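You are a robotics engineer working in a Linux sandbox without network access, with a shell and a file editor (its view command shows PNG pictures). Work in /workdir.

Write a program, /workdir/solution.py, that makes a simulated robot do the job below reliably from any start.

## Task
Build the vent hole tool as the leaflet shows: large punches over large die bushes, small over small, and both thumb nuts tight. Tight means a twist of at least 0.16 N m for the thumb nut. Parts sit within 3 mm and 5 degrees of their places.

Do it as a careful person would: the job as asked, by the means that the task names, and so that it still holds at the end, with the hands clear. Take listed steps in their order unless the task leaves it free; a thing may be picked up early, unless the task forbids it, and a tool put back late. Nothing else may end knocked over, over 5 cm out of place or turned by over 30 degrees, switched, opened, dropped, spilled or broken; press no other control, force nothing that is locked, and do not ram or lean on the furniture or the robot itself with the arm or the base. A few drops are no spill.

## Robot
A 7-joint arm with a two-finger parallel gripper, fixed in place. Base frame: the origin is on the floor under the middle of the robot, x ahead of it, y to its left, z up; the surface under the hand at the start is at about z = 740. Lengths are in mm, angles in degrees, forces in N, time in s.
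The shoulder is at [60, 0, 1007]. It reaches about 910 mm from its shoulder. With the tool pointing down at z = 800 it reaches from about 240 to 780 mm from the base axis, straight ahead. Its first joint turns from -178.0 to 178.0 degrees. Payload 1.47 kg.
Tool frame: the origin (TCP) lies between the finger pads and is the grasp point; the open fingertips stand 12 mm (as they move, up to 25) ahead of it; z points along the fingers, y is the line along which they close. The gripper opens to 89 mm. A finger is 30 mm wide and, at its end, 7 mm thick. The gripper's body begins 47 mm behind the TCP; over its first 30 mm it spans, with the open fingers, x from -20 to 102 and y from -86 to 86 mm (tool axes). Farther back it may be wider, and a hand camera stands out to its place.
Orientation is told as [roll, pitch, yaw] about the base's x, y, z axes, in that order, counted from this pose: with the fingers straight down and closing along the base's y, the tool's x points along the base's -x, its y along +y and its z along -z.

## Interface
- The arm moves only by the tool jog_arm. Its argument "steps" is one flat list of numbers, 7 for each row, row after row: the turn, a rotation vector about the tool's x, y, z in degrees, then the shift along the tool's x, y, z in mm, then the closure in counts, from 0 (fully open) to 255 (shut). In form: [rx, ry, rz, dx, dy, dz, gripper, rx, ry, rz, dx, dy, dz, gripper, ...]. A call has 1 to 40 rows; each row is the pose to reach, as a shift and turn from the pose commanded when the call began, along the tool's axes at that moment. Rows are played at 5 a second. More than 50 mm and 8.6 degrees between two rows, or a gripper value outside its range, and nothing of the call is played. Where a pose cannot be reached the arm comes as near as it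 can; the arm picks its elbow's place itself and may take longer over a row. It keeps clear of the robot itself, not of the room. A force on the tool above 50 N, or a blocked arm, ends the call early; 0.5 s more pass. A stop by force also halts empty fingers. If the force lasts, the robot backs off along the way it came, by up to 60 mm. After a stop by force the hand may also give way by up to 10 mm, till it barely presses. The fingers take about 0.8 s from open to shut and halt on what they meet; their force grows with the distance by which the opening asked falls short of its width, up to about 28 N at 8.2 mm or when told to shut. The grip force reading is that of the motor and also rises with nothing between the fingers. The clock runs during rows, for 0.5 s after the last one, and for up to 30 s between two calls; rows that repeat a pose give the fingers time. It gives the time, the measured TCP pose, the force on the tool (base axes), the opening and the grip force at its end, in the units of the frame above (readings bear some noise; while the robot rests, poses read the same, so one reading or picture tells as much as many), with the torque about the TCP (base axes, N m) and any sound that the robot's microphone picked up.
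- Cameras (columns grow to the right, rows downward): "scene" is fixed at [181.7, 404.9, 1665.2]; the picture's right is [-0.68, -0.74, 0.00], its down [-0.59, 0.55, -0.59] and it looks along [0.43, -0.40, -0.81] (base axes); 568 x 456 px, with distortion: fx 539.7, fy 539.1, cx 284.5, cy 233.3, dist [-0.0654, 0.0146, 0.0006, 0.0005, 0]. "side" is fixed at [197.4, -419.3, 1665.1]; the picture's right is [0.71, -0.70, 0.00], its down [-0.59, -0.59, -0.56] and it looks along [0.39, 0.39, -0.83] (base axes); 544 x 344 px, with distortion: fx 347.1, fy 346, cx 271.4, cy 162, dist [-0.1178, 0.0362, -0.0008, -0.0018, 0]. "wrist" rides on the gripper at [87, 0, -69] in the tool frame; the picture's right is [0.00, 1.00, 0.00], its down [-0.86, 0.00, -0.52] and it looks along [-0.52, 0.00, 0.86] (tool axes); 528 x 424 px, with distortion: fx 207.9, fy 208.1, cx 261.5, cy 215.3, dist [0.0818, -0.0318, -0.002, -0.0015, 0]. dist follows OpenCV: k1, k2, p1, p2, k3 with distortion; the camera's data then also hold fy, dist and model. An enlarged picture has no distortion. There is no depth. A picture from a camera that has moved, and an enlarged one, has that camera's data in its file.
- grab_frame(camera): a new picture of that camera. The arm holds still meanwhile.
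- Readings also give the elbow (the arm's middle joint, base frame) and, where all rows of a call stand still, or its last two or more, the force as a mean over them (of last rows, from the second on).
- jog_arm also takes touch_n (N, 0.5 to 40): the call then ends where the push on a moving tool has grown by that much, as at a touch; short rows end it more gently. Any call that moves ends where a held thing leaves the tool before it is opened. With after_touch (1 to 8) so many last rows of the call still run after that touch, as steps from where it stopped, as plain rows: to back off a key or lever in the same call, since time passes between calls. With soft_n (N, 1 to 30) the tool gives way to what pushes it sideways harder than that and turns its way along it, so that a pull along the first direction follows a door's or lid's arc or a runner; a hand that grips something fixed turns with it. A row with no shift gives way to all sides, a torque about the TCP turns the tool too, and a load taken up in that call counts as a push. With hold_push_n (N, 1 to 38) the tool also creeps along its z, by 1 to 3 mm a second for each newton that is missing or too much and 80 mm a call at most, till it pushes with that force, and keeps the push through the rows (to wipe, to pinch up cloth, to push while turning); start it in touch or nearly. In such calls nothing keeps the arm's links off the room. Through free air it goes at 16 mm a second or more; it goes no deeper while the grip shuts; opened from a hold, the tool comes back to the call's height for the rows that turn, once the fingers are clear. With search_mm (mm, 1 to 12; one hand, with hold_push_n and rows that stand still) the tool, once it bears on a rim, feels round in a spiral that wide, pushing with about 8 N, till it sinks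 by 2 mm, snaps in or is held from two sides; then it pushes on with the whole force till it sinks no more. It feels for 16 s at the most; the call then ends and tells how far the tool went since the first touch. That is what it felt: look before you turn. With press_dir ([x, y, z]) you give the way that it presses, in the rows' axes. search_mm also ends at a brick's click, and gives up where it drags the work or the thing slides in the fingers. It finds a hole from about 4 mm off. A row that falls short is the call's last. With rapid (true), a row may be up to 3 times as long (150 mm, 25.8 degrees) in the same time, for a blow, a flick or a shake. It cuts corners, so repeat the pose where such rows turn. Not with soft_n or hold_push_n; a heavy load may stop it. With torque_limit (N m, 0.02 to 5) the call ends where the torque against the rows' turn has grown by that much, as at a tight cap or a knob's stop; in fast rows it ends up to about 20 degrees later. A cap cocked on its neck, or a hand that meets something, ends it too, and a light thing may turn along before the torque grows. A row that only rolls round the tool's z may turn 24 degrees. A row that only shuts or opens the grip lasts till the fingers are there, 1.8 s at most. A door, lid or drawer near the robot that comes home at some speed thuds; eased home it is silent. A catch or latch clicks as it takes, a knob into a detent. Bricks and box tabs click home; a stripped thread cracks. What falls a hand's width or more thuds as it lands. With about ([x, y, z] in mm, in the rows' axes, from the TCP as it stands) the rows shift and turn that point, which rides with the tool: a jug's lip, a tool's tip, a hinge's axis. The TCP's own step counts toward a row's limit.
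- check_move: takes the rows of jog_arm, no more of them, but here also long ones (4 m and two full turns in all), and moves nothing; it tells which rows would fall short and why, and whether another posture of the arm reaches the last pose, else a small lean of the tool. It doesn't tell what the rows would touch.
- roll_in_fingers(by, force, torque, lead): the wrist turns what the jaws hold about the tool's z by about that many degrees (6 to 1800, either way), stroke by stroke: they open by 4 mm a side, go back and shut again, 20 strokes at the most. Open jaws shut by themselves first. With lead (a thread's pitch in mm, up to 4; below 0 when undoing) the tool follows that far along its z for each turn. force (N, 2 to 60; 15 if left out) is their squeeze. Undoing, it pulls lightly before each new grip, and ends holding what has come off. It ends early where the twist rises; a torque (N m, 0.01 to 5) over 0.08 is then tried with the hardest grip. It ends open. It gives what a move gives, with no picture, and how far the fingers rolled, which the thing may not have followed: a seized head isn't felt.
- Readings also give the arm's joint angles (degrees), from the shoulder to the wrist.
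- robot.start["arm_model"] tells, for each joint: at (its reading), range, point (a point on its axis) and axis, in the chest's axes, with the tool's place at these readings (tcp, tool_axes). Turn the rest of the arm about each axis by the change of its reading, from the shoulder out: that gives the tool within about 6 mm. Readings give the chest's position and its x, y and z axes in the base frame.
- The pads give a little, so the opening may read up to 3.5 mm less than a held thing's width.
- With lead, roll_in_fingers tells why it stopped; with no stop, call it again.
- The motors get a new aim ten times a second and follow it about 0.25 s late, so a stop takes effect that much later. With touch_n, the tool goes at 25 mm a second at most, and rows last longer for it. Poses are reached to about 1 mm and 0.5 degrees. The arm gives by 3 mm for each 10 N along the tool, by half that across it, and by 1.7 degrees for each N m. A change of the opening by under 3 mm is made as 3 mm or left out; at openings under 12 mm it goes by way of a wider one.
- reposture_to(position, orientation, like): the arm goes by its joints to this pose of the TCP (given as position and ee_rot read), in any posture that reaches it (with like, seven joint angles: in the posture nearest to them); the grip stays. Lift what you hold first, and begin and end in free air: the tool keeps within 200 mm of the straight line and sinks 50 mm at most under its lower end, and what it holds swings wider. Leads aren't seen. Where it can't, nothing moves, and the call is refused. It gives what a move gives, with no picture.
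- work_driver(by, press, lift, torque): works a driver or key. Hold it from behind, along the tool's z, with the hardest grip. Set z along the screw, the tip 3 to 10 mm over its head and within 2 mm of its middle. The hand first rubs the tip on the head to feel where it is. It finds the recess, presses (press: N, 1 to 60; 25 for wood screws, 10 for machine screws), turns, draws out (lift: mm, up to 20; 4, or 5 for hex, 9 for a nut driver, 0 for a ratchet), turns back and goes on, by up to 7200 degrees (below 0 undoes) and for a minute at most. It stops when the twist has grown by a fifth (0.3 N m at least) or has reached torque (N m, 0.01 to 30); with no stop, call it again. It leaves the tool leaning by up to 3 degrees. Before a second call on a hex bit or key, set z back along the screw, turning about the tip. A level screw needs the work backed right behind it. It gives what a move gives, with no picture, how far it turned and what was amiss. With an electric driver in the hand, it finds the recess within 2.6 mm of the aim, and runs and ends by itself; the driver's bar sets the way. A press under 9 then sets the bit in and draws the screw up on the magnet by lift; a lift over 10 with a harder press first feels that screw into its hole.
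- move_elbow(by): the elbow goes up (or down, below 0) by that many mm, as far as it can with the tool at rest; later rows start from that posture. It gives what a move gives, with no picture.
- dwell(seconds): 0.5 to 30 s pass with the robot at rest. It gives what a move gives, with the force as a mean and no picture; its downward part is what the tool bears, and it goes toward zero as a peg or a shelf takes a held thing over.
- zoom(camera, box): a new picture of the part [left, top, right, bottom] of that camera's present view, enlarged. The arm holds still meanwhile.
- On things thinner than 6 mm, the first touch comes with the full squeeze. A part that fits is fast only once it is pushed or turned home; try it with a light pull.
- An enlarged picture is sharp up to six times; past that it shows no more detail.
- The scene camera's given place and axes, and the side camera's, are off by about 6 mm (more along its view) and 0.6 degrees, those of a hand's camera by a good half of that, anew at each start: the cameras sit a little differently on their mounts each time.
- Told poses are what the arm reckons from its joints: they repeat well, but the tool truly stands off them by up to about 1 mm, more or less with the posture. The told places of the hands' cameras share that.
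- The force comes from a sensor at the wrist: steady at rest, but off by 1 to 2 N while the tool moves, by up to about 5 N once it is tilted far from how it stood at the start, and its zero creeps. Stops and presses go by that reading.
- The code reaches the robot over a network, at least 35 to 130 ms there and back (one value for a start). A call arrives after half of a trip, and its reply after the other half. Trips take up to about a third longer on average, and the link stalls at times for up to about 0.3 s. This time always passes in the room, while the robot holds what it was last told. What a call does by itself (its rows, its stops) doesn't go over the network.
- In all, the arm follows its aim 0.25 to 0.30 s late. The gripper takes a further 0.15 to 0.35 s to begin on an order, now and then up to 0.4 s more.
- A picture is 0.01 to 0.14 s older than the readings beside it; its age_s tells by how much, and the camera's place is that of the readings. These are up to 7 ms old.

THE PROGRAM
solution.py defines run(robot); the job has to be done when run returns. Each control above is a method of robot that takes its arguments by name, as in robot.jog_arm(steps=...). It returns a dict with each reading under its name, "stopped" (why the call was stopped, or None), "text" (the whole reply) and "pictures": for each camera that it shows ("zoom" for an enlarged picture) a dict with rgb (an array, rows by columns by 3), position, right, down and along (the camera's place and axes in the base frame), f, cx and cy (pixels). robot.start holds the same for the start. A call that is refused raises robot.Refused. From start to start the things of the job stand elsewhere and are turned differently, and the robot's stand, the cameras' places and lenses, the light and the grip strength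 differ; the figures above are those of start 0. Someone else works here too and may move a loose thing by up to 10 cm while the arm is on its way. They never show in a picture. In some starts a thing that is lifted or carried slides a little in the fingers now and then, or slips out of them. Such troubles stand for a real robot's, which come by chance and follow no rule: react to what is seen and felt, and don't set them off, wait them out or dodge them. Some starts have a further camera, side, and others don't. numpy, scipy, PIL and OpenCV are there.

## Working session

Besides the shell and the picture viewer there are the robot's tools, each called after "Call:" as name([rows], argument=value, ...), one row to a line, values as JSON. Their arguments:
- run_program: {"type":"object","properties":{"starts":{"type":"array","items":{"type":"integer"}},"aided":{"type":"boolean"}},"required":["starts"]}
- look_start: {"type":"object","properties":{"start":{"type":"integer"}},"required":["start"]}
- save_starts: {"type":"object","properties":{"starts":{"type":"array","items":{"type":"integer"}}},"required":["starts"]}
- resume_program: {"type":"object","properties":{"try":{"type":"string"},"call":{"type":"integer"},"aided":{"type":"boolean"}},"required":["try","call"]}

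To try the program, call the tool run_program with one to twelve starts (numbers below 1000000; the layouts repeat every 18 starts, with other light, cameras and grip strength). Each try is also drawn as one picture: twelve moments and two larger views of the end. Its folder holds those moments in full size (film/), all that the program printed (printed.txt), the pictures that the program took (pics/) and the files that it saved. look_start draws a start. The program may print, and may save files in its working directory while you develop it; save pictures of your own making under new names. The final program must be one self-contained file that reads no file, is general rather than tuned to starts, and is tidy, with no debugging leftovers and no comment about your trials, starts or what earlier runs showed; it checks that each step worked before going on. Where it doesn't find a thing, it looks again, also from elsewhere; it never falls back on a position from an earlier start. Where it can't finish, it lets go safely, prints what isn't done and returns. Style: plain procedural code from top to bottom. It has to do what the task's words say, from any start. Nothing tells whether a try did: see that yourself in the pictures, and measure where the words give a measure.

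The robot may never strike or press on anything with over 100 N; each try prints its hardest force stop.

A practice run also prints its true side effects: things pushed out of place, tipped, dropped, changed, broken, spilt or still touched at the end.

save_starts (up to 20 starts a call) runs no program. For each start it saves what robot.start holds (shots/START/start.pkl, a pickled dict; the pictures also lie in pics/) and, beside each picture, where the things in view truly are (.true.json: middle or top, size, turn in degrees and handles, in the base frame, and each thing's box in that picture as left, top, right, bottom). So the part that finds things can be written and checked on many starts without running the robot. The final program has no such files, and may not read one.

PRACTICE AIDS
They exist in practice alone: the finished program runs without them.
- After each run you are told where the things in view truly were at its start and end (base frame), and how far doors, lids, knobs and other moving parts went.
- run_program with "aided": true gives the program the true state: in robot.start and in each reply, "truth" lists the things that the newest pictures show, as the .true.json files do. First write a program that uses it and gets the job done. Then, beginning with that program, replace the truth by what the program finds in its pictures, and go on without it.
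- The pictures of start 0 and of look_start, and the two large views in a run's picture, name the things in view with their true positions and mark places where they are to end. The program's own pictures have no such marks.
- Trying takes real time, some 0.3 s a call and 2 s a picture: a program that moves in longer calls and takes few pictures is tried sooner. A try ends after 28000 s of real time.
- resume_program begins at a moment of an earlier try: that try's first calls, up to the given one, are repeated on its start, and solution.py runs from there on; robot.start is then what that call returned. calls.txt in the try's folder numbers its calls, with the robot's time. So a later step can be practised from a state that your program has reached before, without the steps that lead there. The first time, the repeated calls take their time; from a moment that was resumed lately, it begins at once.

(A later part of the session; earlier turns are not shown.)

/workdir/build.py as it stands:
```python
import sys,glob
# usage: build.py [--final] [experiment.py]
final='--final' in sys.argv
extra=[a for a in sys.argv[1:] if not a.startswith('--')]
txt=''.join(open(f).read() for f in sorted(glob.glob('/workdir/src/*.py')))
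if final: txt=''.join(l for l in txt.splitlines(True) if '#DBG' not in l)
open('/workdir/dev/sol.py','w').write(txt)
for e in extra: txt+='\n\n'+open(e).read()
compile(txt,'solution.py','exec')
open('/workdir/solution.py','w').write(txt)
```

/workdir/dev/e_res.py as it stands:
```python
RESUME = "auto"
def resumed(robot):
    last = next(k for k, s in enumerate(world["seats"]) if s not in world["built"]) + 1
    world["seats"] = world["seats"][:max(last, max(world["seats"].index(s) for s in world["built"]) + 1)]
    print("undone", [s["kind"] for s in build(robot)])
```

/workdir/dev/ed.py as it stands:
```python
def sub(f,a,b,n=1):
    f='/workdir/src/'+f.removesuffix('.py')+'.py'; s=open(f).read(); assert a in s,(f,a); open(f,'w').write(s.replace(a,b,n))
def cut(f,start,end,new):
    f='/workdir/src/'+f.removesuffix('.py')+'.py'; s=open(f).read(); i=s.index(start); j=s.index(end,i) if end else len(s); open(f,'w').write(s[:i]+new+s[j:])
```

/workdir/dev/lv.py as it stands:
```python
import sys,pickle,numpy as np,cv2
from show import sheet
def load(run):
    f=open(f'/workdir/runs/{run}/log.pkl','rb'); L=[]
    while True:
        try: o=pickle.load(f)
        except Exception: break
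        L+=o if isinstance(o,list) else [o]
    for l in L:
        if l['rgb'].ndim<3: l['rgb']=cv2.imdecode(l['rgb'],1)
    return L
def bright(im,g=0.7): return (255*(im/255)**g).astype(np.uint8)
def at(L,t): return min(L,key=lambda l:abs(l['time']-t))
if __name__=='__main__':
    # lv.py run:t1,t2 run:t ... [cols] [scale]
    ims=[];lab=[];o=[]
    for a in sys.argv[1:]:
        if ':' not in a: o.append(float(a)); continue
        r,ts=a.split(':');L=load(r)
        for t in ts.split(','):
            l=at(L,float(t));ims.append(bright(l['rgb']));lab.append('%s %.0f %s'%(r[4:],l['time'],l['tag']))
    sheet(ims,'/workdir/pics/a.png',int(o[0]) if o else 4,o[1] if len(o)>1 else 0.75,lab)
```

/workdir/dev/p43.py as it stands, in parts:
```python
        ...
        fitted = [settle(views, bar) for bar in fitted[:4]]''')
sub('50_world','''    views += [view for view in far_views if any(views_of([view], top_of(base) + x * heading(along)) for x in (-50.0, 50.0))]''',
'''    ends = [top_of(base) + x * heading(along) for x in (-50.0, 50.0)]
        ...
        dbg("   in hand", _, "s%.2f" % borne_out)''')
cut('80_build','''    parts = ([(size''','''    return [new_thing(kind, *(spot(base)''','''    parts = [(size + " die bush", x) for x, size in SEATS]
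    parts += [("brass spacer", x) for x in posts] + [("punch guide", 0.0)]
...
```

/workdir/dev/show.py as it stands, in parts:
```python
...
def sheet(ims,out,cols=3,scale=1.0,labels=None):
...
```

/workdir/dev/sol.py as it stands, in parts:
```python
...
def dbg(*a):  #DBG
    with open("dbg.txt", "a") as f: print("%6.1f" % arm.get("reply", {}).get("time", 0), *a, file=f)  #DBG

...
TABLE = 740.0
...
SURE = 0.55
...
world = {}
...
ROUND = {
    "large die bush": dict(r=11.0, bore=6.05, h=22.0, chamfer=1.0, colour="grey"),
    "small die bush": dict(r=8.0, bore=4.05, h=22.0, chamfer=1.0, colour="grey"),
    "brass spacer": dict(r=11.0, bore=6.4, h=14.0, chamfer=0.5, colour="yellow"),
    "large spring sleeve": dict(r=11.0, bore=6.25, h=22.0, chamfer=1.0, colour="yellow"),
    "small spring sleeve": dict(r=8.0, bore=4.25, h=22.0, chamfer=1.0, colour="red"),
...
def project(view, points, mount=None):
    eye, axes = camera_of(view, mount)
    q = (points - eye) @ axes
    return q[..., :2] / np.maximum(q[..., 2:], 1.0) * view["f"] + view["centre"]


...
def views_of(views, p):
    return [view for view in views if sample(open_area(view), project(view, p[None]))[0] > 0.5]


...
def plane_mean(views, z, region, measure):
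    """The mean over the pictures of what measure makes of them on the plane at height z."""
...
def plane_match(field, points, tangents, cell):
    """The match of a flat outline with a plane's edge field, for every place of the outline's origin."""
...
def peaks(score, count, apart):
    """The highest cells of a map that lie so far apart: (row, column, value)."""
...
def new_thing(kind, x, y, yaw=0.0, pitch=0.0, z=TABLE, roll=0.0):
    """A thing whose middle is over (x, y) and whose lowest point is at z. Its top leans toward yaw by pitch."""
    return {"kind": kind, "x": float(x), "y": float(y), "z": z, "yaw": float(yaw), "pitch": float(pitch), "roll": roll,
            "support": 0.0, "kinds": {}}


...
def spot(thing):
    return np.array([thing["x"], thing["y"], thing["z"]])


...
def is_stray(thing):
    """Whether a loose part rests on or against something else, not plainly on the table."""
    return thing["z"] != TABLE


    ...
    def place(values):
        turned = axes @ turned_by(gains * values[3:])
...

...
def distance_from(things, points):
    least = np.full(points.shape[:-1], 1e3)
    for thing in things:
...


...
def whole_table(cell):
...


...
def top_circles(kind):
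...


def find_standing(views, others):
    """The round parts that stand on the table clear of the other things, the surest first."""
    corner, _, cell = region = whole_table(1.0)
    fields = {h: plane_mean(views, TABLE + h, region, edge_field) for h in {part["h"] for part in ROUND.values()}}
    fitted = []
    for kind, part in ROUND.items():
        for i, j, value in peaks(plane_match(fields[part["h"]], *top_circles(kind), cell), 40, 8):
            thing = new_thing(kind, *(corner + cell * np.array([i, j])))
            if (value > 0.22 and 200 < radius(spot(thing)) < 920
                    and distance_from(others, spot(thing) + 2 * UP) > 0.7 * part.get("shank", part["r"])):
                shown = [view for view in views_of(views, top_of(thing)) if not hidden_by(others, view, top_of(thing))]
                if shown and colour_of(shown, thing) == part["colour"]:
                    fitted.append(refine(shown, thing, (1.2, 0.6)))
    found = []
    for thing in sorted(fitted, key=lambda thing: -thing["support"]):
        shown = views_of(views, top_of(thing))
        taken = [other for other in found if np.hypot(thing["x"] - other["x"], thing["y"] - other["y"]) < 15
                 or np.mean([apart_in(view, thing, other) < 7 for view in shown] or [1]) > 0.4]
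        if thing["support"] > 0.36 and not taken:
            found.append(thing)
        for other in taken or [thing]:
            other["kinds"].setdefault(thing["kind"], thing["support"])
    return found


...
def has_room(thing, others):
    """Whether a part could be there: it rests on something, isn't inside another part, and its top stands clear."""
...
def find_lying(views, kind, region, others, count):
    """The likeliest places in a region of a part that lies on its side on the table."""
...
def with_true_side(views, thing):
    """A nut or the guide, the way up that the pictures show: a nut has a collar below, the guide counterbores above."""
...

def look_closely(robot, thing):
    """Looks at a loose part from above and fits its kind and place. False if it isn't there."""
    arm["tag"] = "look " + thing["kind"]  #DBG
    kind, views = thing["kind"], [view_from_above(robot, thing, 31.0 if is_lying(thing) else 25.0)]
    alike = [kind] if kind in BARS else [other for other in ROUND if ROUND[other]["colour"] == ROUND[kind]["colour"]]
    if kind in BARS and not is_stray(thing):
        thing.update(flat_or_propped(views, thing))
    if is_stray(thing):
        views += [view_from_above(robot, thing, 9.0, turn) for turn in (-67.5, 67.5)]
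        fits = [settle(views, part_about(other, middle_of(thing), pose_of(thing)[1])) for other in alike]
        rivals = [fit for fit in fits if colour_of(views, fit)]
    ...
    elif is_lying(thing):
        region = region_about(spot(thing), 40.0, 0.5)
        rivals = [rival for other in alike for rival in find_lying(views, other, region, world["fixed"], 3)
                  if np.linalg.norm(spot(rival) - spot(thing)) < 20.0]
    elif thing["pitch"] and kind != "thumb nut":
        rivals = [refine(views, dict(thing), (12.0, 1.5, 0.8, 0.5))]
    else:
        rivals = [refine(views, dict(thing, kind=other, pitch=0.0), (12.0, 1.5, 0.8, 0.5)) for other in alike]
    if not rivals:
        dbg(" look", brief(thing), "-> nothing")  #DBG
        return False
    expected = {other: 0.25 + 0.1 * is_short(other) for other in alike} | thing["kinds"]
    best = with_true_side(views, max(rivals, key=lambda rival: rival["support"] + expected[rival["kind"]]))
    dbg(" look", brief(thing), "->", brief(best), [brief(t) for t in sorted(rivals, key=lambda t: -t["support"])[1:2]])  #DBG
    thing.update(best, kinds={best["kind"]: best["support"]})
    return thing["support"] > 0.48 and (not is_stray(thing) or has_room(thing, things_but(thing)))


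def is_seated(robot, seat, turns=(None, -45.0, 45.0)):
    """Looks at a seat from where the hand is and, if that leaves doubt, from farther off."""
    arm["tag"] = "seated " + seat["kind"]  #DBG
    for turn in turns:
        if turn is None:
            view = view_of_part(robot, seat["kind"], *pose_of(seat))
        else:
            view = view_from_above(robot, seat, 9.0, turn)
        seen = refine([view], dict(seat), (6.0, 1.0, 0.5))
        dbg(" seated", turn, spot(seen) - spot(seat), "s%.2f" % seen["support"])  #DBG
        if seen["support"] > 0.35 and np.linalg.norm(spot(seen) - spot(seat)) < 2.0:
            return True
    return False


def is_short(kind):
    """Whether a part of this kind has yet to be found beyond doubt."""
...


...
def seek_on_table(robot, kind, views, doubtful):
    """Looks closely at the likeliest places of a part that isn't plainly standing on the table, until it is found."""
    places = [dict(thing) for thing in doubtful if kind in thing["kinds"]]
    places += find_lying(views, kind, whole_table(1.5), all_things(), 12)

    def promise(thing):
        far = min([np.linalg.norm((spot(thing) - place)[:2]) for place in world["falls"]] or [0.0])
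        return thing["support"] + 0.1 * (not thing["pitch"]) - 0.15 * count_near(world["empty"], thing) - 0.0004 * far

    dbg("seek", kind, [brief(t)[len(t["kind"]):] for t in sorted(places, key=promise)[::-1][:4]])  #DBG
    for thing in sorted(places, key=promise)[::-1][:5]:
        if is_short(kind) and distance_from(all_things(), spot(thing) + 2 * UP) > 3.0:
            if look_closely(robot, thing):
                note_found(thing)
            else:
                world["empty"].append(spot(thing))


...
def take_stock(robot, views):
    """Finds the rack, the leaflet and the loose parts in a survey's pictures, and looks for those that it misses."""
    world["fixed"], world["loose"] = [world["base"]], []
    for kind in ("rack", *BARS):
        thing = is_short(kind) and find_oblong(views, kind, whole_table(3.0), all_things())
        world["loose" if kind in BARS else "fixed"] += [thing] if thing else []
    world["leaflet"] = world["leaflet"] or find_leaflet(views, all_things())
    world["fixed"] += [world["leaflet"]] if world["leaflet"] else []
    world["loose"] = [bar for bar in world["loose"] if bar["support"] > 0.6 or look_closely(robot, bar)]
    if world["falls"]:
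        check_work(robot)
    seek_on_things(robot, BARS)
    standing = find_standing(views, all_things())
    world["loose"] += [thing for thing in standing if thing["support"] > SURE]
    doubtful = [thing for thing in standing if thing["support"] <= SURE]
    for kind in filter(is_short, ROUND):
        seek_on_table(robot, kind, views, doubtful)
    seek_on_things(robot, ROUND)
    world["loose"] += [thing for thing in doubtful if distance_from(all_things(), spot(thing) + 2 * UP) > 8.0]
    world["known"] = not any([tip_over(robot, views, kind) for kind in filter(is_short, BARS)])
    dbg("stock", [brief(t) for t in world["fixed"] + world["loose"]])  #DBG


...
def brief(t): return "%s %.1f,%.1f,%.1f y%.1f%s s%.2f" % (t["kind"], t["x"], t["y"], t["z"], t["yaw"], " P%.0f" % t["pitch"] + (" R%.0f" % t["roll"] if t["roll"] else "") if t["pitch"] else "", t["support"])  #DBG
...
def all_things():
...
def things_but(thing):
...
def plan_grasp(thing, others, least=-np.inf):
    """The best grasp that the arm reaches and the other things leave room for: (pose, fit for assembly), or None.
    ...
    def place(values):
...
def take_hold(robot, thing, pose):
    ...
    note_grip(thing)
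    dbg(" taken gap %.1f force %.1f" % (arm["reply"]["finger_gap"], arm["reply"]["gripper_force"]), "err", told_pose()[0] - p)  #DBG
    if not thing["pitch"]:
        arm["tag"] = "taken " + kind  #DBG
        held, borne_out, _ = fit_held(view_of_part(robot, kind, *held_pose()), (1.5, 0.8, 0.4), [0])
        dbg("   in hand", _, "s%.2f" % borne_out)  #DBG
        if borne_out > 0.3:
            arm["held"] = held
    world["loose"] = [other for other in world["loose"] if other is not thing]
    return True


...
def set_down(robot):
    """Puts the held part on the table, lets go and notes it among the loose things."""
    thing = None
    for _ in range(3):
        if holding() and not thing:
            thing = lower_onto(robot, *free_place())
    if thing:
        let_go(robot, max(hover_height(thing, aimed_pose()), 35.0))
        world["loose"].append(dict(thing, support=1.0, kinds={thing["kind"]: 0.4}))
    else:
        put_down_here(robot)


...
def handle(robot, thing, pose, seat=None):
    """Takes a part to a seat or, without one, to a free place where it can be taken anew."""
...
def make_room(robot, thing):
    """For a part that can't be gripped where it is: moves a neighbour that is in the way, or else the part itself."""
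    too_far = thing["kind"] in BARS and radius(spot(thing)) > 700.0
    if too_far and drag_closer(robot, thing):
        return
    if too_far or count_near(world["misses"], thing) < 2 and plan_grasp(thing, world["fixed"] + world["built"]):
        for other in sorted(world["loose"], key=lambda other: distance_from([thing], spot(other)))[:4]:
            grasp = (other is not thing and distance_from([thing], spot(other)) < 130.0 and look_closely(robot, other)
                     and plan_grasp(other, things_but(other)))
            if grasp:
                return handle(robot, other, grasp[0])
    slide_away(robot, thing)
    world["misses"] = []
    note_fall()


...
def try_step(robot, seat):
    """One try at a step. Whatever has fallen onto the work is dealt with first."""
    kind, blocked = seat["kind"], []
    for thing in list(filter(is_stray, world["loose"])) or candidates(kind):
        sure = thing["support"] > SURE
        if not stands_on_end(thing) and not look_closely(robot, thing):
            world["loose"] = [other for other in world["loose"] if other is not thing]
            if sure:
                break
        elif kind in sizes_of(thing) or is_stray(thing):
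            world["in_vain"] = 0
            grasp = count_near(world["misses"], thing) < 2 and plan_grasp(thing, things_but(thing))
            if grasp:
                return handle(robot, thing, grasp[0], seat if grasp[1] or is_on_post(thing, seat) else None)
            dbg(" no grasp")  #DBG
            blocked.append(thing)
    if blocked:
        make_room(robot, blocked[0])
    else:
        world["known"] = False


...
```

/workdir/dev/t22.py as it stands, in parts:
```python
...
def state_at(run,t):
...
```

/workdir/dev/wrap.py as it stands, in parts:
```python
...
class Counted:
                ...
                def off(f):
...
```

```bash
cd /workdir; cat src/12_parts.py; cat src/30_vision.py
```

```text
# Round parts: outer radius, bore radius, height, chamfer and colour. Punches and nuts are a head on a shank;
# the rubber ring stays round only if the fingers stop at a set opening.
ROUND = {
    "large die bush": dict(r=11.0, bore=6.05, h=22.0, chamfer=1.0, colour="grey"),
    "small die bush": dict(r=8.0, bore=4.05, h=22.0, chamfer=1.0, colour="grey"),
    "brass spacer": dict(r=11.0, bore=6.4, h=14.0, chamfer=0.5, colour="yellow"),
    "large spring sleeve": dict(r=11.0, bore=6.25, h=22.0, chamfer=1.0, colour="yellow"),
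    "small spring sleeve": dict(r=8.0, bore=4.25, h=22.0, chamfer=1.0, colour="red"),
    "large punch": dict(r=9.0, bore=0.0, h=41.0, chamfer=0.5, colour="grey", shank=6.0, head=10.0, point=2.0),
    "small punch": dict(r=7.0, bore=0.0, h=41.0, chamfer=0.5, colour="grey", shank=4.0, head=10.0, point=2.0),
    "buffer ring": dict(r=12.0, bore=6.35, h=8.0, chamfer=0.0, colour="grey", grip=22.0),
    "thumb nut": dict(r=14.5, bore=4.25, h=15.0, chamfer=0.0, colour="yellow", shank=8.0, head=10.5, point=0.0),
}

# Oblong things: length, width, height and holes (place along the length, radius, depth below the top).
POST = 84.0
SEATS = ((-50.0, "small"), (-16.0, "large"), (16.0, "small"), (50.0, "large"))
POST_HOLES = [(-POST, 6.7, 0.0), (POST, 6.7, 0.0)]
POCKETS = [(x, 11.1 if size == "large" else 8.1, 0.0) for x, size in SEATS]
BORES = [(x, 6.1 if size == "large" else 4.1, 3.0) for x, size in SEATS]
RACK_HOLES = [(-69.0, 4.6, 0.0), (-23.0, 6.7, 0.0), (23.0, 4.6, 0.0), (69.0, 6.7, 0.0)]
OBLONG = {
    "base": dict(l=210.0, w=70.0, h=22.0, holes=POCKETS),
    "rack": dict(l=190.0, w=50.0, h=24.0, holes=RACK_HOLES),
    "punch guide": dict(l=210.0, w=42.0, h=12.0, holes=POST_HOLES + POCKETS + BORES, colour="grey"),
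    "striker bar": dict(l=210.0, w=34.0, h=10.0, holes=POST_HOLES, colour="blue"),
}
BARS = ("punch guide", "striker bar")
OBLONG |= {bar + " on edge": dict(OBLONG[bar], w=OBLONG[bar]["h"], h=OBLONG[bar]["w"], holes=[]) for bar in BARS}
SHAPES = {**ROUND, **OBLONG}
POST_SHOULDER, POST_TIP = 96.0, 109.0
PITCH, THREAD_TRAVEL, TIGHT = 1.25, 7.0, 0.25
LEAFLET_WIDTH, LEAFLET_SLANT, LEAFLET_LEAN = 420.0, 297.0, np.radians(30.0)

# For each part, above the table: where its foot ends up and where it first meets the work.
# Then how far above its foot the fingertips take it.
HEIGHTS = {
    "die bush": (10.0, 22.0, 14.0),
    "brass spacer": (22.0, POST_TIP, 6.0),
    "punch guide": (36.0, POST_TIP, 2.5),
    "spring sleeve": (45.0, 48.0, 8.0),
    "punch": (36.0, 67.0, 32.5),
    "striker bar": (77.0, POST_TIP, 2.0),
    "buffer ring": (87.0, POST_TIP, 2.0),
    "thumb nut": (95.5, POST_TIP, 3.0),
}


def heights_of(kind):
    return HEIGHTS[kind.replace("large ", "").replace("small ", "")]


# ---------------------------------------------------------------- edges in pictures

def camera_of(view, mount=None):
    """Place and axes of the camera; mount is the measured shift and turn of it on its bracket."""
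    mount = arm["mount"] if mount is None else mount
    p, axes = view["tool"]
    nominal = axes @ MOUNT_AXES
    return p + axes @ MOUNT_AT + nominal @ mount[:3], nominal @ turned_by(mount[3:])


def project(view, points, mount=None):
    eye, axes = camera_of(view, mount)
    q = (points - eye) @ axes
    return q[..., :2] / np.maximum(q[..., 2:], 1.0) * view["f"] + view["centre"]


def sample(image, uv):
    flat = np.clip(uv.reshape(-1, 2), -1e4, 1e4).astype(np.float32)
    padded = np.resize(flat, (-(-len(flat) // 256), 256, 2))
    values = cv2.remap(image, padded, None, cv2.INTER_LINEAR, borderMode=cv2.BORDER_CONSTANT)
    return values.reshape(-1, *image.shape[2:])[:len(flat)].reshape(uv.shape[:-1] + image.shape[2:])


def open_area(view):
    """1 where the picture isn't covered by the hand itself."""
    if "open" not in view:
        mask = np.zeros(view["rgb"].shape[:2], np.uint8)
        p, axes = view["tool"]
        for low, high in hand_boxes(view["gap"])[:-3]:
            corners = np.array(np.meshgrid(*zip(low - 1.5, high + 1.5))).reshape(3, -1).T
            corners[:, 2] = np.maximum(corners[:, 2], -75.0)
            hull = cv2.convexHull(np.clip(project(view, p + corners @ axes.T), -2e4, 2e4).astype(np.int32))
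            cv2.fillConvexPoly(mask, hull, 1)
        mask[:3], mask[-3:], mask[:, :3], mask[:, -3:] = 1, 1, 1, 1
        view["open"] = 1.0 - mask.astype(np.float32)
    return view["open"]


def smooth(view):
    if "smooth" not in view:
        view["smooth"] = cv2.GaussianBlur(view["rgb"].astype(np.float32), (0, 0), 0.8)
    return view["smooth"]


def hue_of(pixels):
    logs = np.log(pixels + 6.0)
    return logs - logs.mean(-1, keepdims=True)


def edge_field(image):
    """Edge strength, 0 to 1 and the same in light and shade, times (cos, sin) of twice the edge's angle."""
    gx, gy = cv2.Sobel(image, -1, 1, 0) / 8, cv2.Sobel(image, -1, 0, 1) / 8
    field = np.dstack([(gx * gx - gy * gy).sum(2), 2 * (gx * gy).sum(2)])
    field /= ((cv2.GaussianBlur(image.mean(2), (0, 0), 2.0) + 20.0) ** 2)[..., None]
    return field / (np.linalg.norm(field, axis=2, keepdims=True) + 0.06 ** 2)


def edge_match(view, uv, normal):
    """How well the picture's edges lie along model edges with these normals, and which of them are in sight."""
    if "edges" not in view:
        view["edges"] = edge_field(smooth(view))
    a, b = normal[..., 0], normal[..., 1]
    field, seen = sample(view["edges"], uv), sample(open_area(view), uv)
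    return seen * (field[..., 0] * (a * a - b * b) + field[..., 1] * 2 * a * b), seen


def project_edges(view, points, tangents):
    uv = project(view, points)
    step = project(view, points + 0.2 * tangents) - uv
    return uv, step[..., ::-1] * [-1, 1] / (np.linalg.norm(step, axis=-1, keepdims=True) + 1e-9)


def best_overlay(view, uv, normal, reach, sizes):
    """The model's edges, shifted and scaled as a whole to where they match the picture best."""
    steps = np.arange(-reach, reach + 1.0, 1.5)
    shifts = np.stack(np.meshgrid(steps, steps), -1).reshape(-1, 1, 2)
    scaled = [uv.mean(0) + size * (uv - uv.mean(0)) for size in sizes]
    scores = np.array([edge_match(view, shape[::2] + shifts, normal[::2])[0].sum(1) for shape in scaled])
    size, shift = np.unravel_index(scores.argmax(), scores.shape)
    edge = scaled[size] + shifts[shift]
    return edge, sample(open_area(view), edge)


def nearest_edges(view, uv, normal, reach):
    """For each model point: the picture's edge next to it and a weight."""
    offsets = np.arange(-np.ceil(reach) - 1, np.ceil(reach) + 1.1, 0.5)
    profile = sample(smooth(view), uv[:, None] + offsets[None, :, None] * normal[:, None])
    slope = np.linalg.norm(profile[:, 2:] - profile[:, :-2], axis=2) / (profile.mean((1, 2))[:, None] + 15.0)
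    left, middle, right, offsets = slope[:, :-2], slope[:, 1:-1], slope[:, 2:], offsets[2:-2]
    merit = np.minimum(middle, 0.2) * ((middle >= left) & (middle >= right)) * np.exp(-(offsets / reach) ** 2)
    pick = (np.arange(len(uv)), merit.argmax(1))
    left, middle, right = left[pick], middle[pick], right[pick]
    found = offsets[pick[1]] + np.clip(0.25 * (left - right) / np.minimum(left - 2 * middle + right, -1e-6), -0.5, 0.5)
    seen = np.minimum(sample(open_area(view), uv - reach * normal), sample(open_area(view), uv + reach * normal)) > 0.99
    return uv + found[:, None] * normal, np.clip((middle - 0.025) / 0.1, 0, 1) * seen * (merit[pick] > 0)


def fit_edges(views, outline, place, start, reaches, calibrate=False):
    """Adjusts the values that place a model until its outline lies on the pictures' edges.

    outline(eye) gives the model's edges as seen from a point in its own frame, place(values) gives
    its origin and axes, reaches tell how far (mm) edges are sought in each round. Beyond 5 mm the
    outline is sought as a whole.
    """
    values, n = np.array(start, float), len(start)
    for reach in reaches:
        origin, axes = place(values)
        pairs = []
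        for view in views:
            eye = camera_of(view)[0]
            points, tangents = outline((eye - origin) @ axes)
            scale = view["f"] / np.linalg.norm(eye - origin)
            uv, normal = project_edges(view, origin + points @ axes.T, tangents @ axes.T)
            if reach > 5.0:
                sizes = np.linspace(0.96, 1.04, 9) if calibrate else [1.0]
                edge, weight = best_overlay(view, uv, normal, reach * scale, sizes)
            else:
                edge, weight = nearest_edges(view, uv, normal, max(reach * scale, 1.5))
            keep = weight > 0
            pairs.append((view, points[keep], edge[keep], normal[keep] * (weight[keep] / scale ** 0.5)[:, None]))
        if sum(len(pair[1]) for pair in pairs) < 12:
            break

        def misfit(x):
            origin, axes = place(x[:n])
            mount = x[n:] if calibrate else None
            terms = [((project(view, origin + points @ axes.T, mount) - edge) * normal).sum(1)
                     for view, points, edge, normal in pairs]
            return np.concatenate(terms + [0.02 * (x - first)])

        first = np.r_[values, arm["mount"]] if calibrate else values
        step = least_squares(lambda change: misfit(first + change), np.zeros(len(first)), loss="cauchy",
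                             f_scale=max(0.4 * reach, 0.2), max_nfev=8).x
        values = (first + step)[:n]
        if calibrate:
            arm["mount"] = (first + step)[n:]
    return values


def support(views, outline, origin, axes):
    """The share of a placed model's outline that the pictures bear out; -1 if none shows it."""
    total, count = 0.0, 0.0
    for view in views:
        points, tangents = outline((camera_of(view)[0] - origin) @ axes)
        match, seen = edge_match(view, *project_edges(view, origin + points @ axes.T, tangents @ axes.T))
        if seen.mean() > 0.2:
            total, count = total + match.sum(), count + seen.sum()
    return total / count if count else -1.0


def views_of(views, p):
    return [view for view in views if sample(open_area(view), project(view, p[None]))[0] > 0.5]


# ---------------------------------------------------------------- searching a level plane

def flattened(views, z, corner, shape, cell):
    """Each picture laid on the plane at height z, rows along x and columns along y: (window, pixels, valid)."""
    for view in views:
        eye, axes = camera_of(view)
        lens = np.array([[view["f"], 0, view["centre"][0]], [0, view["f"], view["centre"][1]], [0, 0, 1]])
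        warp = lens @ axes.T @ np.column_stack([[0, cell, 0], [cell, 0, 0], at_height(corner, z) - eye])
        flags = cv2.INTER_LINEAR | cv2.WARP_INVERSE_MAP
        seen = cv2.erode(cv2.warpPerspective(open_area(view), warp, shape[::-1], flags=flags), np.ones((5, 5)))
        seen *= warp[2, 0] * np.arange(shape[1]) + warp[2, 1] * np.arange(shape[0])[:, None] + warp[2, 2] > 20
        x, y, w, h = cv2.boundingRect((seen > 0).astype(np.uint8))
        if w and h:
            blur = 0.4 * cell * view["f"] / abs(eye[2] - z)
            source = cv2.GaussianBlur(smooth(view), (0, 0), blur) if blur > 0.7 else smooth(view)
            flat = cv2.warpPerspective(source, warp @ [[1, 0, x], [0, 1, y], [0, 0, 1]], (w, h), flags=flags)
            yield np.s_[y:y + h, x:x + w], flat, seen[y:y + h, x:x + w]


def plane_mean(views, z, region, measure):
    """The mean over the pictures of what measure makes of them on the plane at height z."""
    total, weight = None, np.zeros(region[1], np.float32)
    for window, flat, seen in flattened(views, z, *region):
        values = measure(flat) * seen[..., None]
        if total is None:
            total = np.zeros(region[1] + values.shape[2:], np.float32)
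        total[window] += values
        weight[window] += seen
    return np.zeros(region[1] + (2,), np.float32) if total is None else total / np.maximum(weight, 1.0)[..., None]


def off_table(image):
    """0 where a picture has the table's hue, in light or shade, and 1 where it has another."""
    off = np.linalg.norm(hue_of(cv2.GaussianBlur(image, (0, 0), 1.0)) - world["hue"], axis=2, keepdims=True)
    return np.clip((off - 0.012) / 0.025, 0.0, 1.0)


def plane_match(field, points, tangents, cell):
    """The match of a flat outline with a plane's edge field, for every place of the outline's origin."""
    half = int(np.abs(points[:, :2]).max() / cell) + 3
    kernel = np.zeros((2 * half + 1, 2 * half + 1, 2), np.float32)
    a, b = tangents[:, 1], tangents[:, 0]
    doubled = np.c_[b * b - a * a, -2 * a * b]
    low = np.floor(points[:, :2] / cell).astype(int)
    part = points[:, :2] / cell - low
    for i, j in ((0, 0), (0, 1), (1, 0), (1, 1)):
        share = np.abs(1 - i - part[:, 0]) * np.abs(1 - j - part[:, 1]) / len(points)
        np.add.at(kernel, (low[:, 0] + half + i, low[:, 1] + half + j), doubled * share[:, None])
    return sum(cv2.filter2D(field[..., k], -1, kernel[..., k], borderType=cv2.BORDER_CONSTANT) for k in (0, 1))


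def peaks(score, count, apart):
    """The highest cells of a map that lie so far apart: (row, column, value)."""
    score, found = score.copy(), []
    for _ in range(count):
        i, j = np.unravel_index(score.argmax(), score.shape)
        found.append((i, j, score[i, j]))
        score[max(i - apart, 0):i + apart + 1, max(j - apart, 0):j + apart + 1] = -1
    return found
```

```bash
cd /workdir/dev; cat t17.py | head -30; cat > t40.py <<'E'
from t22 import *
run='035_start93'
state_at(run,906)
L=load(run)
V=[l for l in L if l['tag']=='survey' and 906<l['time']<930]
print(len(V))
P=np.array([454.,-81,760])
ims=[];lab=[]
for v in V:
    if views_of([v],P):
        u=project(v,P[None])[0].astype(int)
        im=np.pad(v['rgb'],((60,60),(60,60),(0,0)))[u[1]:u[1]+120,u[0]:u[0]+120]
        ims.append(cv2.resize(im,None,fx=3,fy=3,interpolation=cv2.INTER_CUBIC)); lab.append('%.0f'%v['time'])
sheet(ims,'/workdir/pics/a.png',4,1.0,lab)
E
python3 t40.py
```

```text
from t15 import *
from lv import bright; from show import sheet
def overlay(views,things,z=1.5):
    ims=[]
    for v in views:
        im=cv2.resize(bright(v['rgb']),None,fx=z,fy=z)
        for x,col in zip(things,((0,255,0),(255,0,0),(0,0,255))):
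            o,A=pose_of(x); pts,_=outline_in_place(x)((camera_of(v)[0]-o)@A)
            for u in project(v,o+pts@A.T): cv2.circle(im,tuple(np.int32(np.round((u+0.5)*z-0.5))),1,col,-1)
        ims.append(im)
    return ims
if __name__=='__main__':
    run='016_start29'; L=load(run); state_before(run,388)
    V=[l for l in L if 370<l['time']<389]; print([(l['tag'],l['time']) for l in V])
    th=new_thing('large die bush',576.8,384.3,21.4,90,748.8)
    best=[]
    rng=np.random.default_rng(0)
    for k in range(30):
        g=new_thing('large die bush',574+rng.normal()*2,382+rng.normal()*2,rng.choice([20,200])+rng.normal()*10,rng.uniform(60,90),750+rng.normal()*2)
        f=refine_freely(V,refine_freely(V,g,(3.0,2.0)),(1.5,0.8,0.5)); best.append(f)
    best.sort(key=lambda t:-t['support']); print('\n'.join(brief(t) for t in best[:8]))
    f=refine_freely(V,refine_freely(V,th,(6.0,2.0)),(1.5,0.8,0.5)); print(brief(f))
    sheet(overlay(V,[best[0],f]),'/workdir/pics/a.png',3,0.7,['']*3)
18
```

View /workdir/pics/a.png

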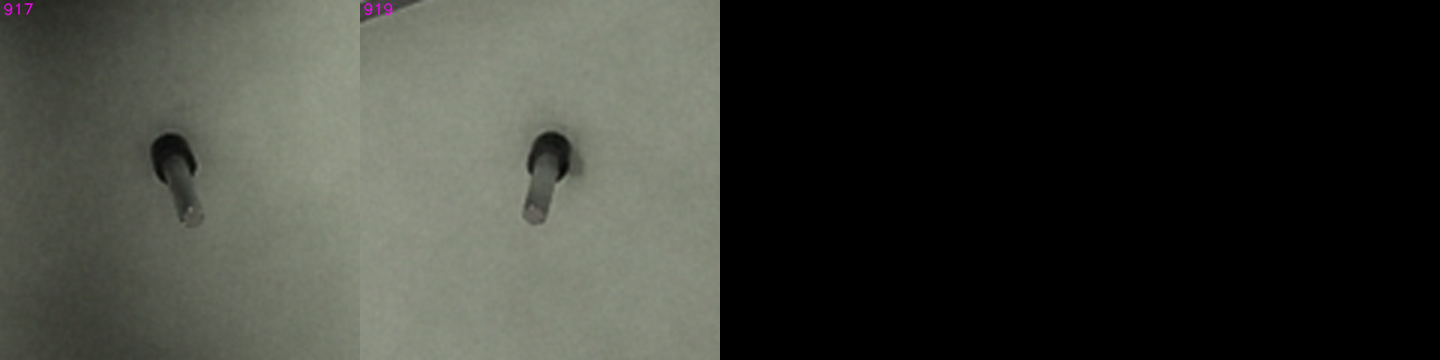

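```bash
cd /workdir/dev; cat > p.py <<'E'
from ed import *
sub('40_find','''def find_standing(views, others):
    """The round parts that stand on the table clear of the other things, the surest first."""
    corner, _, cell = region = whole_table(1.0)
    fields = {h: plane_mean(views, TABLE + h, region, edge_field) for h in {part["h"] for part in ROUND.values()}}
    fitted = []
    for kind, part in ROUND.items():
        for i, j, value in peaks(plane_match(fields[part["h"]], *top_circles(kind), cell), 40, 8):
            thing = new_thing(kind, *(corner + cell * np.array([i, j])))
''','''def find_standing(views, kinds, others, on_head=False):
    """The round parts of some kinds that stand on the table clear of the other things, the surest first."""
    corner, _, cell = region = whole_table(1.0)
    rims = {kind: ROUND[kind]["head" if on_head else "h"] for kind in kinds}
    fields = {h: plane_mean(views, TABLE + h, region, edge_field) for h in set(rims.values())}
    fitted = []
    for kind in kinds:
        part = ROUND[kind]
        for i, j, value in peaks(plane_match(fields[rims[kind]], *top_circles(kind), cell), 40, 8):
            thing = new_thing(kind, *(corner + cell * np.array([i, j])), pitch=180.0 * on_head)
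''')
sub('50_world','standing = find_standing(views, all_things())','standing = find_standing(views, ROUND, all_things())')
sub('50_world','''    places += find_lying(views, kind, whole_table(1.5), all_things(), 12)
''','''    places += find_lying(views, kind, whole_table(1.5), all_things(), 12)
    if kind.endswith("punch"):
        places += find_standing(views, [kind], all_things(), on_head=True)
''')
E
cat ed.py; python3 p.py; cd ..; python3 build.py dev/wrap.py dev/e_res.py; cd dev; cat > t41.py <<'E'
from t22 import *
run='035_start93'
L=load(run)
for t0,t1 in ((636,660),(906,930),(1076,1112),(1255,1290),(1453,1478)):
  state_at(run,t0+100)
  V=[l for l in L if l['tag']=='survey' and t0<l['time']<t1]
  for k in ('small punch','large punch'):
    t=time.time()
    print(len(V),[brief(x) for x in find_standing(V,[k],all_things(),True)],time.time()-t)
E
python3 t41.py
```

```text
def sub(f,a,b,n=1):
    f='/workdir/src/'+f.removesuffix('.py')+'.py'; s=open(f).read(); assert a in s,(f,a); open(f,'w').write(s.replace(a,b,n))
def cut(f,start,end,new):
    f='/workdir/src/'+f.removesuffix('.py')+'.py'; s=open(f).read(); i=s.index(start); j=s.index(end,i) if end else len(s); open(f,'w').write(s[:i]+new+s[j:])
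18 ['small punch 453.8,-80.8,740.0 y0.0 P180 s0.70'] 0.871894121170044
18 [] 0.6578705310821533
18 ['small punch 453.9,-80.6,740.0 y0.0 P180 s0.70'] 0.7192754745483398
18 [] 0.7426421642303467
18 ['small punch 453.7,-80.7,740.0 y0.0 P180 s0.72'] 0.7879819869995117
18 [] 0.6721518039703369
18 ['small punch 453.6,-80.3,740.0 y0.0 P180 s0.62'] 0.7786004543304443
18 [] 0.7032294273376465
18 ['small punch 453.6,-80.8,740.0 y0.0 P180 s0.75'] 0.7540056705474854
18 ['large punch 455.9,-82.1,740.0 y0.0 P180 s0.40'] 0.6809854507446289
```

```bash
cd /workdir; for r in runs/026_* runs/034_* runs/035_*; do echo "$r nograsp $(grep -c 'no grasp' $r/dbg.txt) drag $(grep -c ' drag' $r/dbg.txt) slide $(grep -c ' slide [a-z]' $r/dbg.txt) maxtry $(grep STEP $r/dbg.txt | sed 's/.*try \([0-9]*\).*/\1/' | sort -n | tail -1) $(tail -1 $r/printed.txt)"; done
```

```text
runs/026_start48 nograsp 0 drag 0 slide 0 maxtry 4 mem 333 built 20 surveys 2 t 1158.4
runs/026_start49 nograsp 0 drag 0 slide 0 maxtry 2 mem 320 built 20 surveys 1 t 977.9
runs/026_start50 nograsp 0 drag 0 slide 0 maxtry 6 mem 318 built 20 surveys 4 t 1119.1
runs/026_start51 nograsp 0 drag 0 slide 0 maxtry 3 mem 339 built 20 surveys 2 t 1112.8
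runs/026_start52 nograsp 0 drag 0 slide 0 maxtry 2 mem 336 built 20 surveys 1 t 1042.3
runs/026_start53 nograsp 1 drag 1 slide 0 maxtry 4 mem 321 built 20 surveys 3 t 1101.9
runs/026_start54 nograsp 0 drag 0 slide 0 maxtry 2 mem 325 built 20 surveys 1 t 1052.2
runs/026_start55 nograsp 0 drag 0 slide 0 maxtry 2 mem 325 built 20 surveys 1 t 978.8
runs/026_start56 nograsp 0 drag 0 slide 0 maxtry 2 mem 326 built 20 surveys 1 t 1013.3
runs/026_start57 nograsp 0 drag 0 slide 0 maxtry 9 mem 336 built 20 surveys 7 t 1443.4
runs/026_start58 nograsp 0 drag 0 slide 0 maxtry 3 mem 334 built 20 surveys 2 t 1059.7
runs/026_start59 nograsp 0 drag 0 slide 0 maxtry 4 mem 330 built 20 surveys 3 t 1293.7
runs/034_start72 nograsp 0 drag 0 slide 0 maxtry 2 mem 327 built 20 surveys 1 t 1067.2
runs/034_start73 nograsp 0 drag 0 slide 0 maxtry 3 mem 317 built 20 surveys 2 t 1010.9
runs/034_start74 nograsp 0 drag 0 slide 0 maxtry 3 mem 323 built 20 surveys 2 t 1016.1
runs/034_start75 nograsp 0 drag 0 slide 0 maxtry 2 mem 317 built 20 surveys 1 t 1001.7
runs/034_start76 nograsp 0 drag 0 slide 0 maxtry 3 mem 327 built 20 surveys 2 t 1002.7
runs/034_start77 nograsp 0 drag 0 slide 0 maxtry 3 mem 325 built 20 surveys 3 t 1102.7
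runs/034_start78 nograsp 1 drag 1 slide 0 maxtry 5 mem 333 built 20 surveys 6 t 1465.8
runs/034_start79 nograsp 0 drag 0 slide 0 maxtry 5 mem 316 built 20 surveys 3 t 1082.4
runs/034_start80 nograsp 0 drag 0 slide 0 maxtry 2 mem 311 built 20 surveys 1 t 1006.9
runs/034_start81 nograsp 1 drag 1 slide 0 maxtry 2 mem 318 built 20 surveys 1 t 1052.5
runs/034_start82 nograsp 0 drag 0 slide 0 maxtry 3 mem 323 built 20 surveys 2 t 1063.5
runs/034_start83 nograsp 1 drag 1 slide 0 maxtry 8 mem 331 built 20 surveys 5 t 1297.3
runs/035_start84 nograsp 0 drag 0 slide 0 maxtry 10 mem 333 built 20 surveys 8 t 1811.3
runs/035_start85 nograsp 32 drag 0 slide 0 maxtry 16 mem 324 built 5 surveys 2 t 1013.8
runs/035_start86 nograsp 0 drag 0 slide 0 maxtry 10 mem 328 built 20 surveys 4 t 1389.7
runs/035_start87 nograsp 0 drag 0 slide 0 maxtry 5 mem 330 built 20 surveys 6 t 1664.2
runs/035_start88 nograsp 0 drag 0 slide 0 maxtry 5 mem 349 built 20 surveys 8 t 1898.9
runs/035_start89 nograsp 1 drag 1 slide 0 maxtry 7 mem 338 built 20 surveys 9 t 2146.6
runs/035_start90 nograsp 0 drag 0 slide 0 maxtry 4 mem 332 built 20 surveys 7 t 1443.4
runs/035_start91 nograsp 0 drag 0 slide 0 maxtry 4 mem 329 built 20 surveys 6 t 1375.7
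runs/035_start92 nograsp 0 drag 0 slide 0 maxtry 5 mem 332 built 20 surveys 3 t 1143.4
runs/035_start93 nograsp 0 drag 0 slide 0 maxtry 6 mem 342 built 13 surveys 9 t 1640.2
runs/035_start94 nograsp 0 drag 0 slide 0 maxtry 5 mem 342 built 20 surveys 3 t 1110.3
runs/035_start95 nograsp 0 drag 0 slide 0 maxtry 4 mem 335 built 20 surveys 7 t 1329.0
```

```bash
cd /workdir/dev; cat > p.py <<'E'
from ed import *
sub('50_world','''def look_closely(robot, thing):
    """Looks at a loose part from above and fits its kind and place. False if it isn't there."""
''','''def strike_off(things):
    world["loose"] = [other for other in world["loose"] if not any(other is thing for thing in things)]


def look_closely(robot, thing):
    """Looks at a loose part from above and fits its kind and place. If it isn't there: False, and it is struck off."""
''')
cut('50_world','''    if not rivals:
        dbg(" look", brief(thing), "-> nothing")''','''

def is_seated''','''    if rivals:
        expected = {other: 0.25 + 0.1 * is_short(other) for other in alike} | thing["kinds"]
        best = with_true_side(views, max(rivals, key=lambda rival: rival["support"] + expected[rival["kind"]]))
        dbg(" look", brief(thing), "->", brief(best), [brief(t) for t in sorted(rivals, key=lambda t: -t["support"])[1:2]])  #DBG
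        thing.update(best, kinds={best["kind"]: best["support"]})
    else: dbg(" look", brief(thing), "-> nothing")  #DBG
    found = bool(rivals) and thing["support"] > 0.48 and (not is_stray(thing) or has_room(thing, things_but(thing)))
    doubles = [other for other in things_but(thing) if np.linalg.norm(spot(other) - spot(thing)) < 5.0]
    strike_off(doubles if found else [thing])
    return found
''')
sub('50_world','''    world["loose"] = [bar for bar in world["loose"] if bar["support"] > 0.6 or look_closely(robot, bar)]
''','''    for bar in [bar for bar in world["loose"] if bar["support"] <= 0.6]:
        look_closely(robot, bar)
''')
sub('70_pick','''    world["loose"] = [other for other in world["loose"] if other is not thing]
    return True
''','''    strike_off([thing])
    return True
''')
sub('70_pick','dict(thing, support=1.0, kinds={thing["kind"]: 0.4})','dict(thing, support=1.0, kinds={thing["kind"]: 0.4}, put_aside=True)')
sub('80_build','''            world["loose"] = [other for other in world["loose"] if other is not thing]
            if sure:''','''            if sure:''')
sub('80_build','''        for other in sorted(world["loose"], key=lambda other: distance_from([thing], spot(other)))[:4]:
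            grasp = (other is not thing and distance_from([thing], spot(other)) < 130.0 and look_closely(robot, other)
                     and plan_grasp(other, things_but(other)))
            if grasp:
                return handle(robot, other, grasp[0])
''','''        near = [other for other in world["loose"]
                if other is not thing and "put_aside" not in other and distance_from([thing], spot(other)) < 130.0]
        for other in sorted(near, key=lambda other: distance_from([thing], spot(other)))[:3]:
            if not look_closely(robot, other):
                return
            grasp = plan_grasp(other, things_but(other))
            if grasp:
                return handle(robot, other, grasp[0])
''')
E
python3 p.py; cd ..; grep -n "def things_but" -A3 src/*.py; grep -n "def all_things" -A3 src/*.py; cat dev/e_res.py; cat dev/inject.py; python3 build.py dev/wrap.py dev/e_res.py
```

```text
src/60_hand.py:37:def things_but(thing):
src/60_hand.py-38-    return [other for other in all_things() if other is not thing]
src/60_hand.py-39-
src/60_hand.py-40-
src/60_hand.py:33:def all_things():
src/60_hand.py-34-    return world["fixed"] + world["built"] + world["loose"]
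src/60_hand.py-35-
src/60_hand.py-36-
RESUME = "auto"
def resumed(robot):
    last = next(k for k, s in enumerate(world["seats"]) if s not in world["built"]) + 1
    world["seats"] = world["seats"][:max(last, max(world["seats"].index(s) for s in world["built"]) + 1)]
    print("undone", [s["kind"] for s in build(robot)])
# drops injected into the natural flow
INJ = dict(left=5, p=0.2, kinds=None, rng=None, hover=0.08, weight={"punch guide": 1.8, "striker bar": 1.8, "large die bush": 0.5, "small die bush": 0.5, "thumb nut": 1.5, "buffer ring": 1.3})
_play = play
def play(robot, poses, **options):
    if INJ["rng"] is None: INJ["rng"] = np.random.default_rng(int(robot.start["pictures"]["wrist"]["rgb"].sum()) % 100000 + 1)
    rng = INJ["rng"]
    import inspect
    callers = [f.function for f in inspect.stack()[1:4]]
    if (arm["held"] and not arm["lost"] and callers[0] == "travel" and "line_up" in callers and INJ["left"] and 4 < len(poses) < 37
            and (INJ["kinds"] is None or arm["held"][0] in INJ["kinds"]) and rng.random() < INJ["p"] * INJ["weight"].get(arm["held"][0], 1.0)):
        INJ["left"] -= 1; INJ["weight"][arm["held"][0]] = 0.15
        at_hover = rng.random() < INJ.get("hover", 0.15)
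        poses = poses + [poses[-1]] * 3
        cut = len(poses) - 2 if at_hover else int(rng.integers(0, len(poses) - 4))
        p0, axes0 = arm["aim"]; flat = []
        for i, (p, axes) in enumerate(poses[:cut + 3]):
            flat += [*Rotation.from_matrix(axes0.T @ axes).as_rotvec(degrees=True), *(axes0.T @ (p - p0)), arm["grip"] if i < cut else counts(held_span() + 10)]
        take_reply(robot.jog_arm(steps=[float(v) for v in flat]))
        hold_still(robot, 1)
        arm["lost"] = True
        dbg("INJECT", arm["held"][0], "hover" if at_hover else "%d/%d" % (cut, len(poses)), told_pose()[0])
        return "the held thing left the tool"
    return _play(robot, poses, **options)
```

```bash
cd /workdir/dev; cat > p.py <<'E'
from ed import *
sub('80_build','''            if not look_closely(robot, other):
                return
''','''            sure = other["support"] > SURE
            if not look_closely(robot, other):
                world["known"] = not sure
                return
''')
E
python3 p.py; cd ..; python3 build.py dev/wrap.py dev/e_res.py; echo "/workdir/runs/035_start85/state0222.pkl /workdir/runs/035_start93/state0590.pkl" > dev/resume.txt
```

```text
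(no output)
```

Call:
resume_program(try="035_start85", call=222)

```text
start 85: the program ran to its end; ended at 425 s after 19 calls; force stops 0; side effects: none; picture: runs/036_start85/film.png
truly, at the start (base frame, mm): large die bush middle [676.0, -79.0, 751.0], turned -72.0 degrees; large spring sleeve middle [755.0, -175.0, 751.0], turned -20.0 degrees; large punch middle [621.0, 36.0, 760.0], turned 58.0 degrees; small die bush middle [366.0, -3.0, 751.0], turned -134.0 degrees; small spring sleeve middle [560.0, -196.0, 751.0], turned -136.0 degrees; small punch middle [646.0, -432.0, 760.0], turned -132.0 degrees; large die bush middle [539.0, 364.0, 751.0], turned 40.0 degrees; large spring sleeve middle [418.0, -343.0, 751.0], turned 77.0 degrees; large punch middle [386.0, -288.0, 760.0], turned -166.0 degrees; small die bush middle [505.0, 101.0, 751.0], turned -33.0 degrees; small spring sleeve middle [485.0, -213.0, 751.0], turned 33.0 degrees; small punch middle [493.0, -141.0, 760.0], turned 9.0 degrees; punch guide middle [453.0, 330.0, 746.0], turned -86.0 degrees; striker bar middle [659.0, 173.0, 745.0], turned -100.0 degrees; brass spacer middle [753.0, 147.0, 747.0], turned -25.0 degrees; buffer ring middle [668.0, 21.0, 744.0], turned -133.0 degrees
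truly, at the end (base frame, mm): large die bush middle [560.0, -16.0, 761.0], turned -124.0 degrees; large spring sleeve middle [755.0, -175.0, 751.0], turned -20.0 degrees; large punch middle [621.0, 36.0, 760.0], turned 58.0 degrees; small die bush middle [560.0, -50.0, 761.0], turned -43.0 degrees; small spring sleeve middle [560.0, -196.0, 751.0], turned -136.0 degrees; small punch middle [646.0, -432.0, 760.0], turned -132.0 degrees; large die bush middle [560.0, 50.0, 761.0], turned -88.0 degrees; large spring sleeve middle [418.0, -343.0, 751.0], turned 77.0 degrees; large punch middle [386.0, -288.0, 760.0], turned -166.0 degrees; small die bush middle [560.0, 15.0, 761.0], turned -113.0 degrees; small spring sleeve middle [485.0, -213.0, 751.0], turned 33.0 degrees; small punch middle [493.0, -141.0, 760.0], turned 9.0 degrees; punch guide middle [453.0, 330.0, 746.0], turned -86.0 degrees; striker bar middle [659.0, 173.0, 745.0], turned -100.0 degrees; brass spacer middle [560.0, -84.0, 769.0], turned -52.0 degrees; buffer ring middle [668.0, 21.0, 744.0], turned -133.0 degrees
/workdir/runs/035_start85/state0222.pkl 0.30100000000002525
undone []
mem 129 built 6 surveys 2 t 425.3
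```

Call:
resume_program(try="035_start93", call=590)

```text
start 93: the program ran to its end; ended at 1502 s after 355 calls; force stops 0; side effects: none; picture: runs/037_start93/film.png
truly, at the start (base frame, mm): large die bush middle [740.0, 177.0, 751.0], turned 74.0 degrees; large spring sleeve middle [671.0, 17.0, 751.0], turned -25.0 degrees; large punch middle [682.0, 164.0, 760.0], turned 126.0 degrees; small die bush middle [584.0, 219.0, 751.0], turned 42.0 degrees; small spring sleeve middle [490.0, -391.0, 751.0], turned -91.0 degrees; small punch middle [505.0, -170.0, 760.0], turned -133.0 degrees; large die bush middle [692.0, 111.0, 751.0], turned -81.0 degrees; large spring sleeve middle [602.0, -183.0, 751.0], turned 97.0 degrees; large punch middle [642.0, -39.0, 760.0], turned -35.0 degrees; small die bush middle [828.0, 286.0, 751.0], turned -27.0 degrees; small spring sleeve middle [620.0, -126.0, 751.0], turned 80.0 degrees; small punch middle [558.0, -148.0, 760.0], turned 104.0 degrees; punch guide middle [471.0, -25.0, 746.0], turned 109.0 degrees; striker bar middle [503.0, 272.0, 745.0], turned -79.0 degrees; brass spacer middle [670.0, 395.0, 747.0], turned 41.0 degrees; buffer ring middle [436.0, 144.0, 744.0], turned 0.0 degrees
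truly, at the end (base frame, mm): large die bush middle [560.0, 50.0, 761.0], turned -74.0 degrees; large spring sleeve middle [560.0, 51.0, 796.0], turned -99.0 degrees; large punch middle [682.0, 164.0, 760.0], turned 126.0 degrees; small die bush middle [560.0, -50.0, 761.0], turned 109.0 degrees; small spring sleeve middle [560.0, -50.0, 796.0], turned 20.0 degrees; small punch middle [560.0, -50.0, 796.0], turned -52.0 degrees; large die bush middle [560.0, -16.0, 761.0], turned -151.0 degrees; large spring sleeve middle [560.0, -15.0, 796.0], turned 50.0 degrees; large punch middle [559.0, -15.0, 796.0], turned -84.0 degrees; small die bush middle [560.0, 16.0, 761.0], turned -129.0 degrees; small spring sleeve middle [560.0, 17.0, 796.0], turned 3.0 degrees; small punch middle [534.0, -191.0, 760.0], turned -153.0 degrees; punch guide middle [560.0, 0.0, 782.0], turned -90.0 degrees; striker bar middle [503.0, 272.0, 745.0], turned -79.0 degrees; brass spacer middle [560.0, 84.0, 769.0], turned -77.0 degrees; buffer ring middle [436.0, 144.0, 744.0], turned 0.0 degrees
/workdir/runs/035_start93/state0590.pkl 0.4009999999999775
undone ['small punch']
mem 328 built 13 surveys 7 t 1502.0
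```

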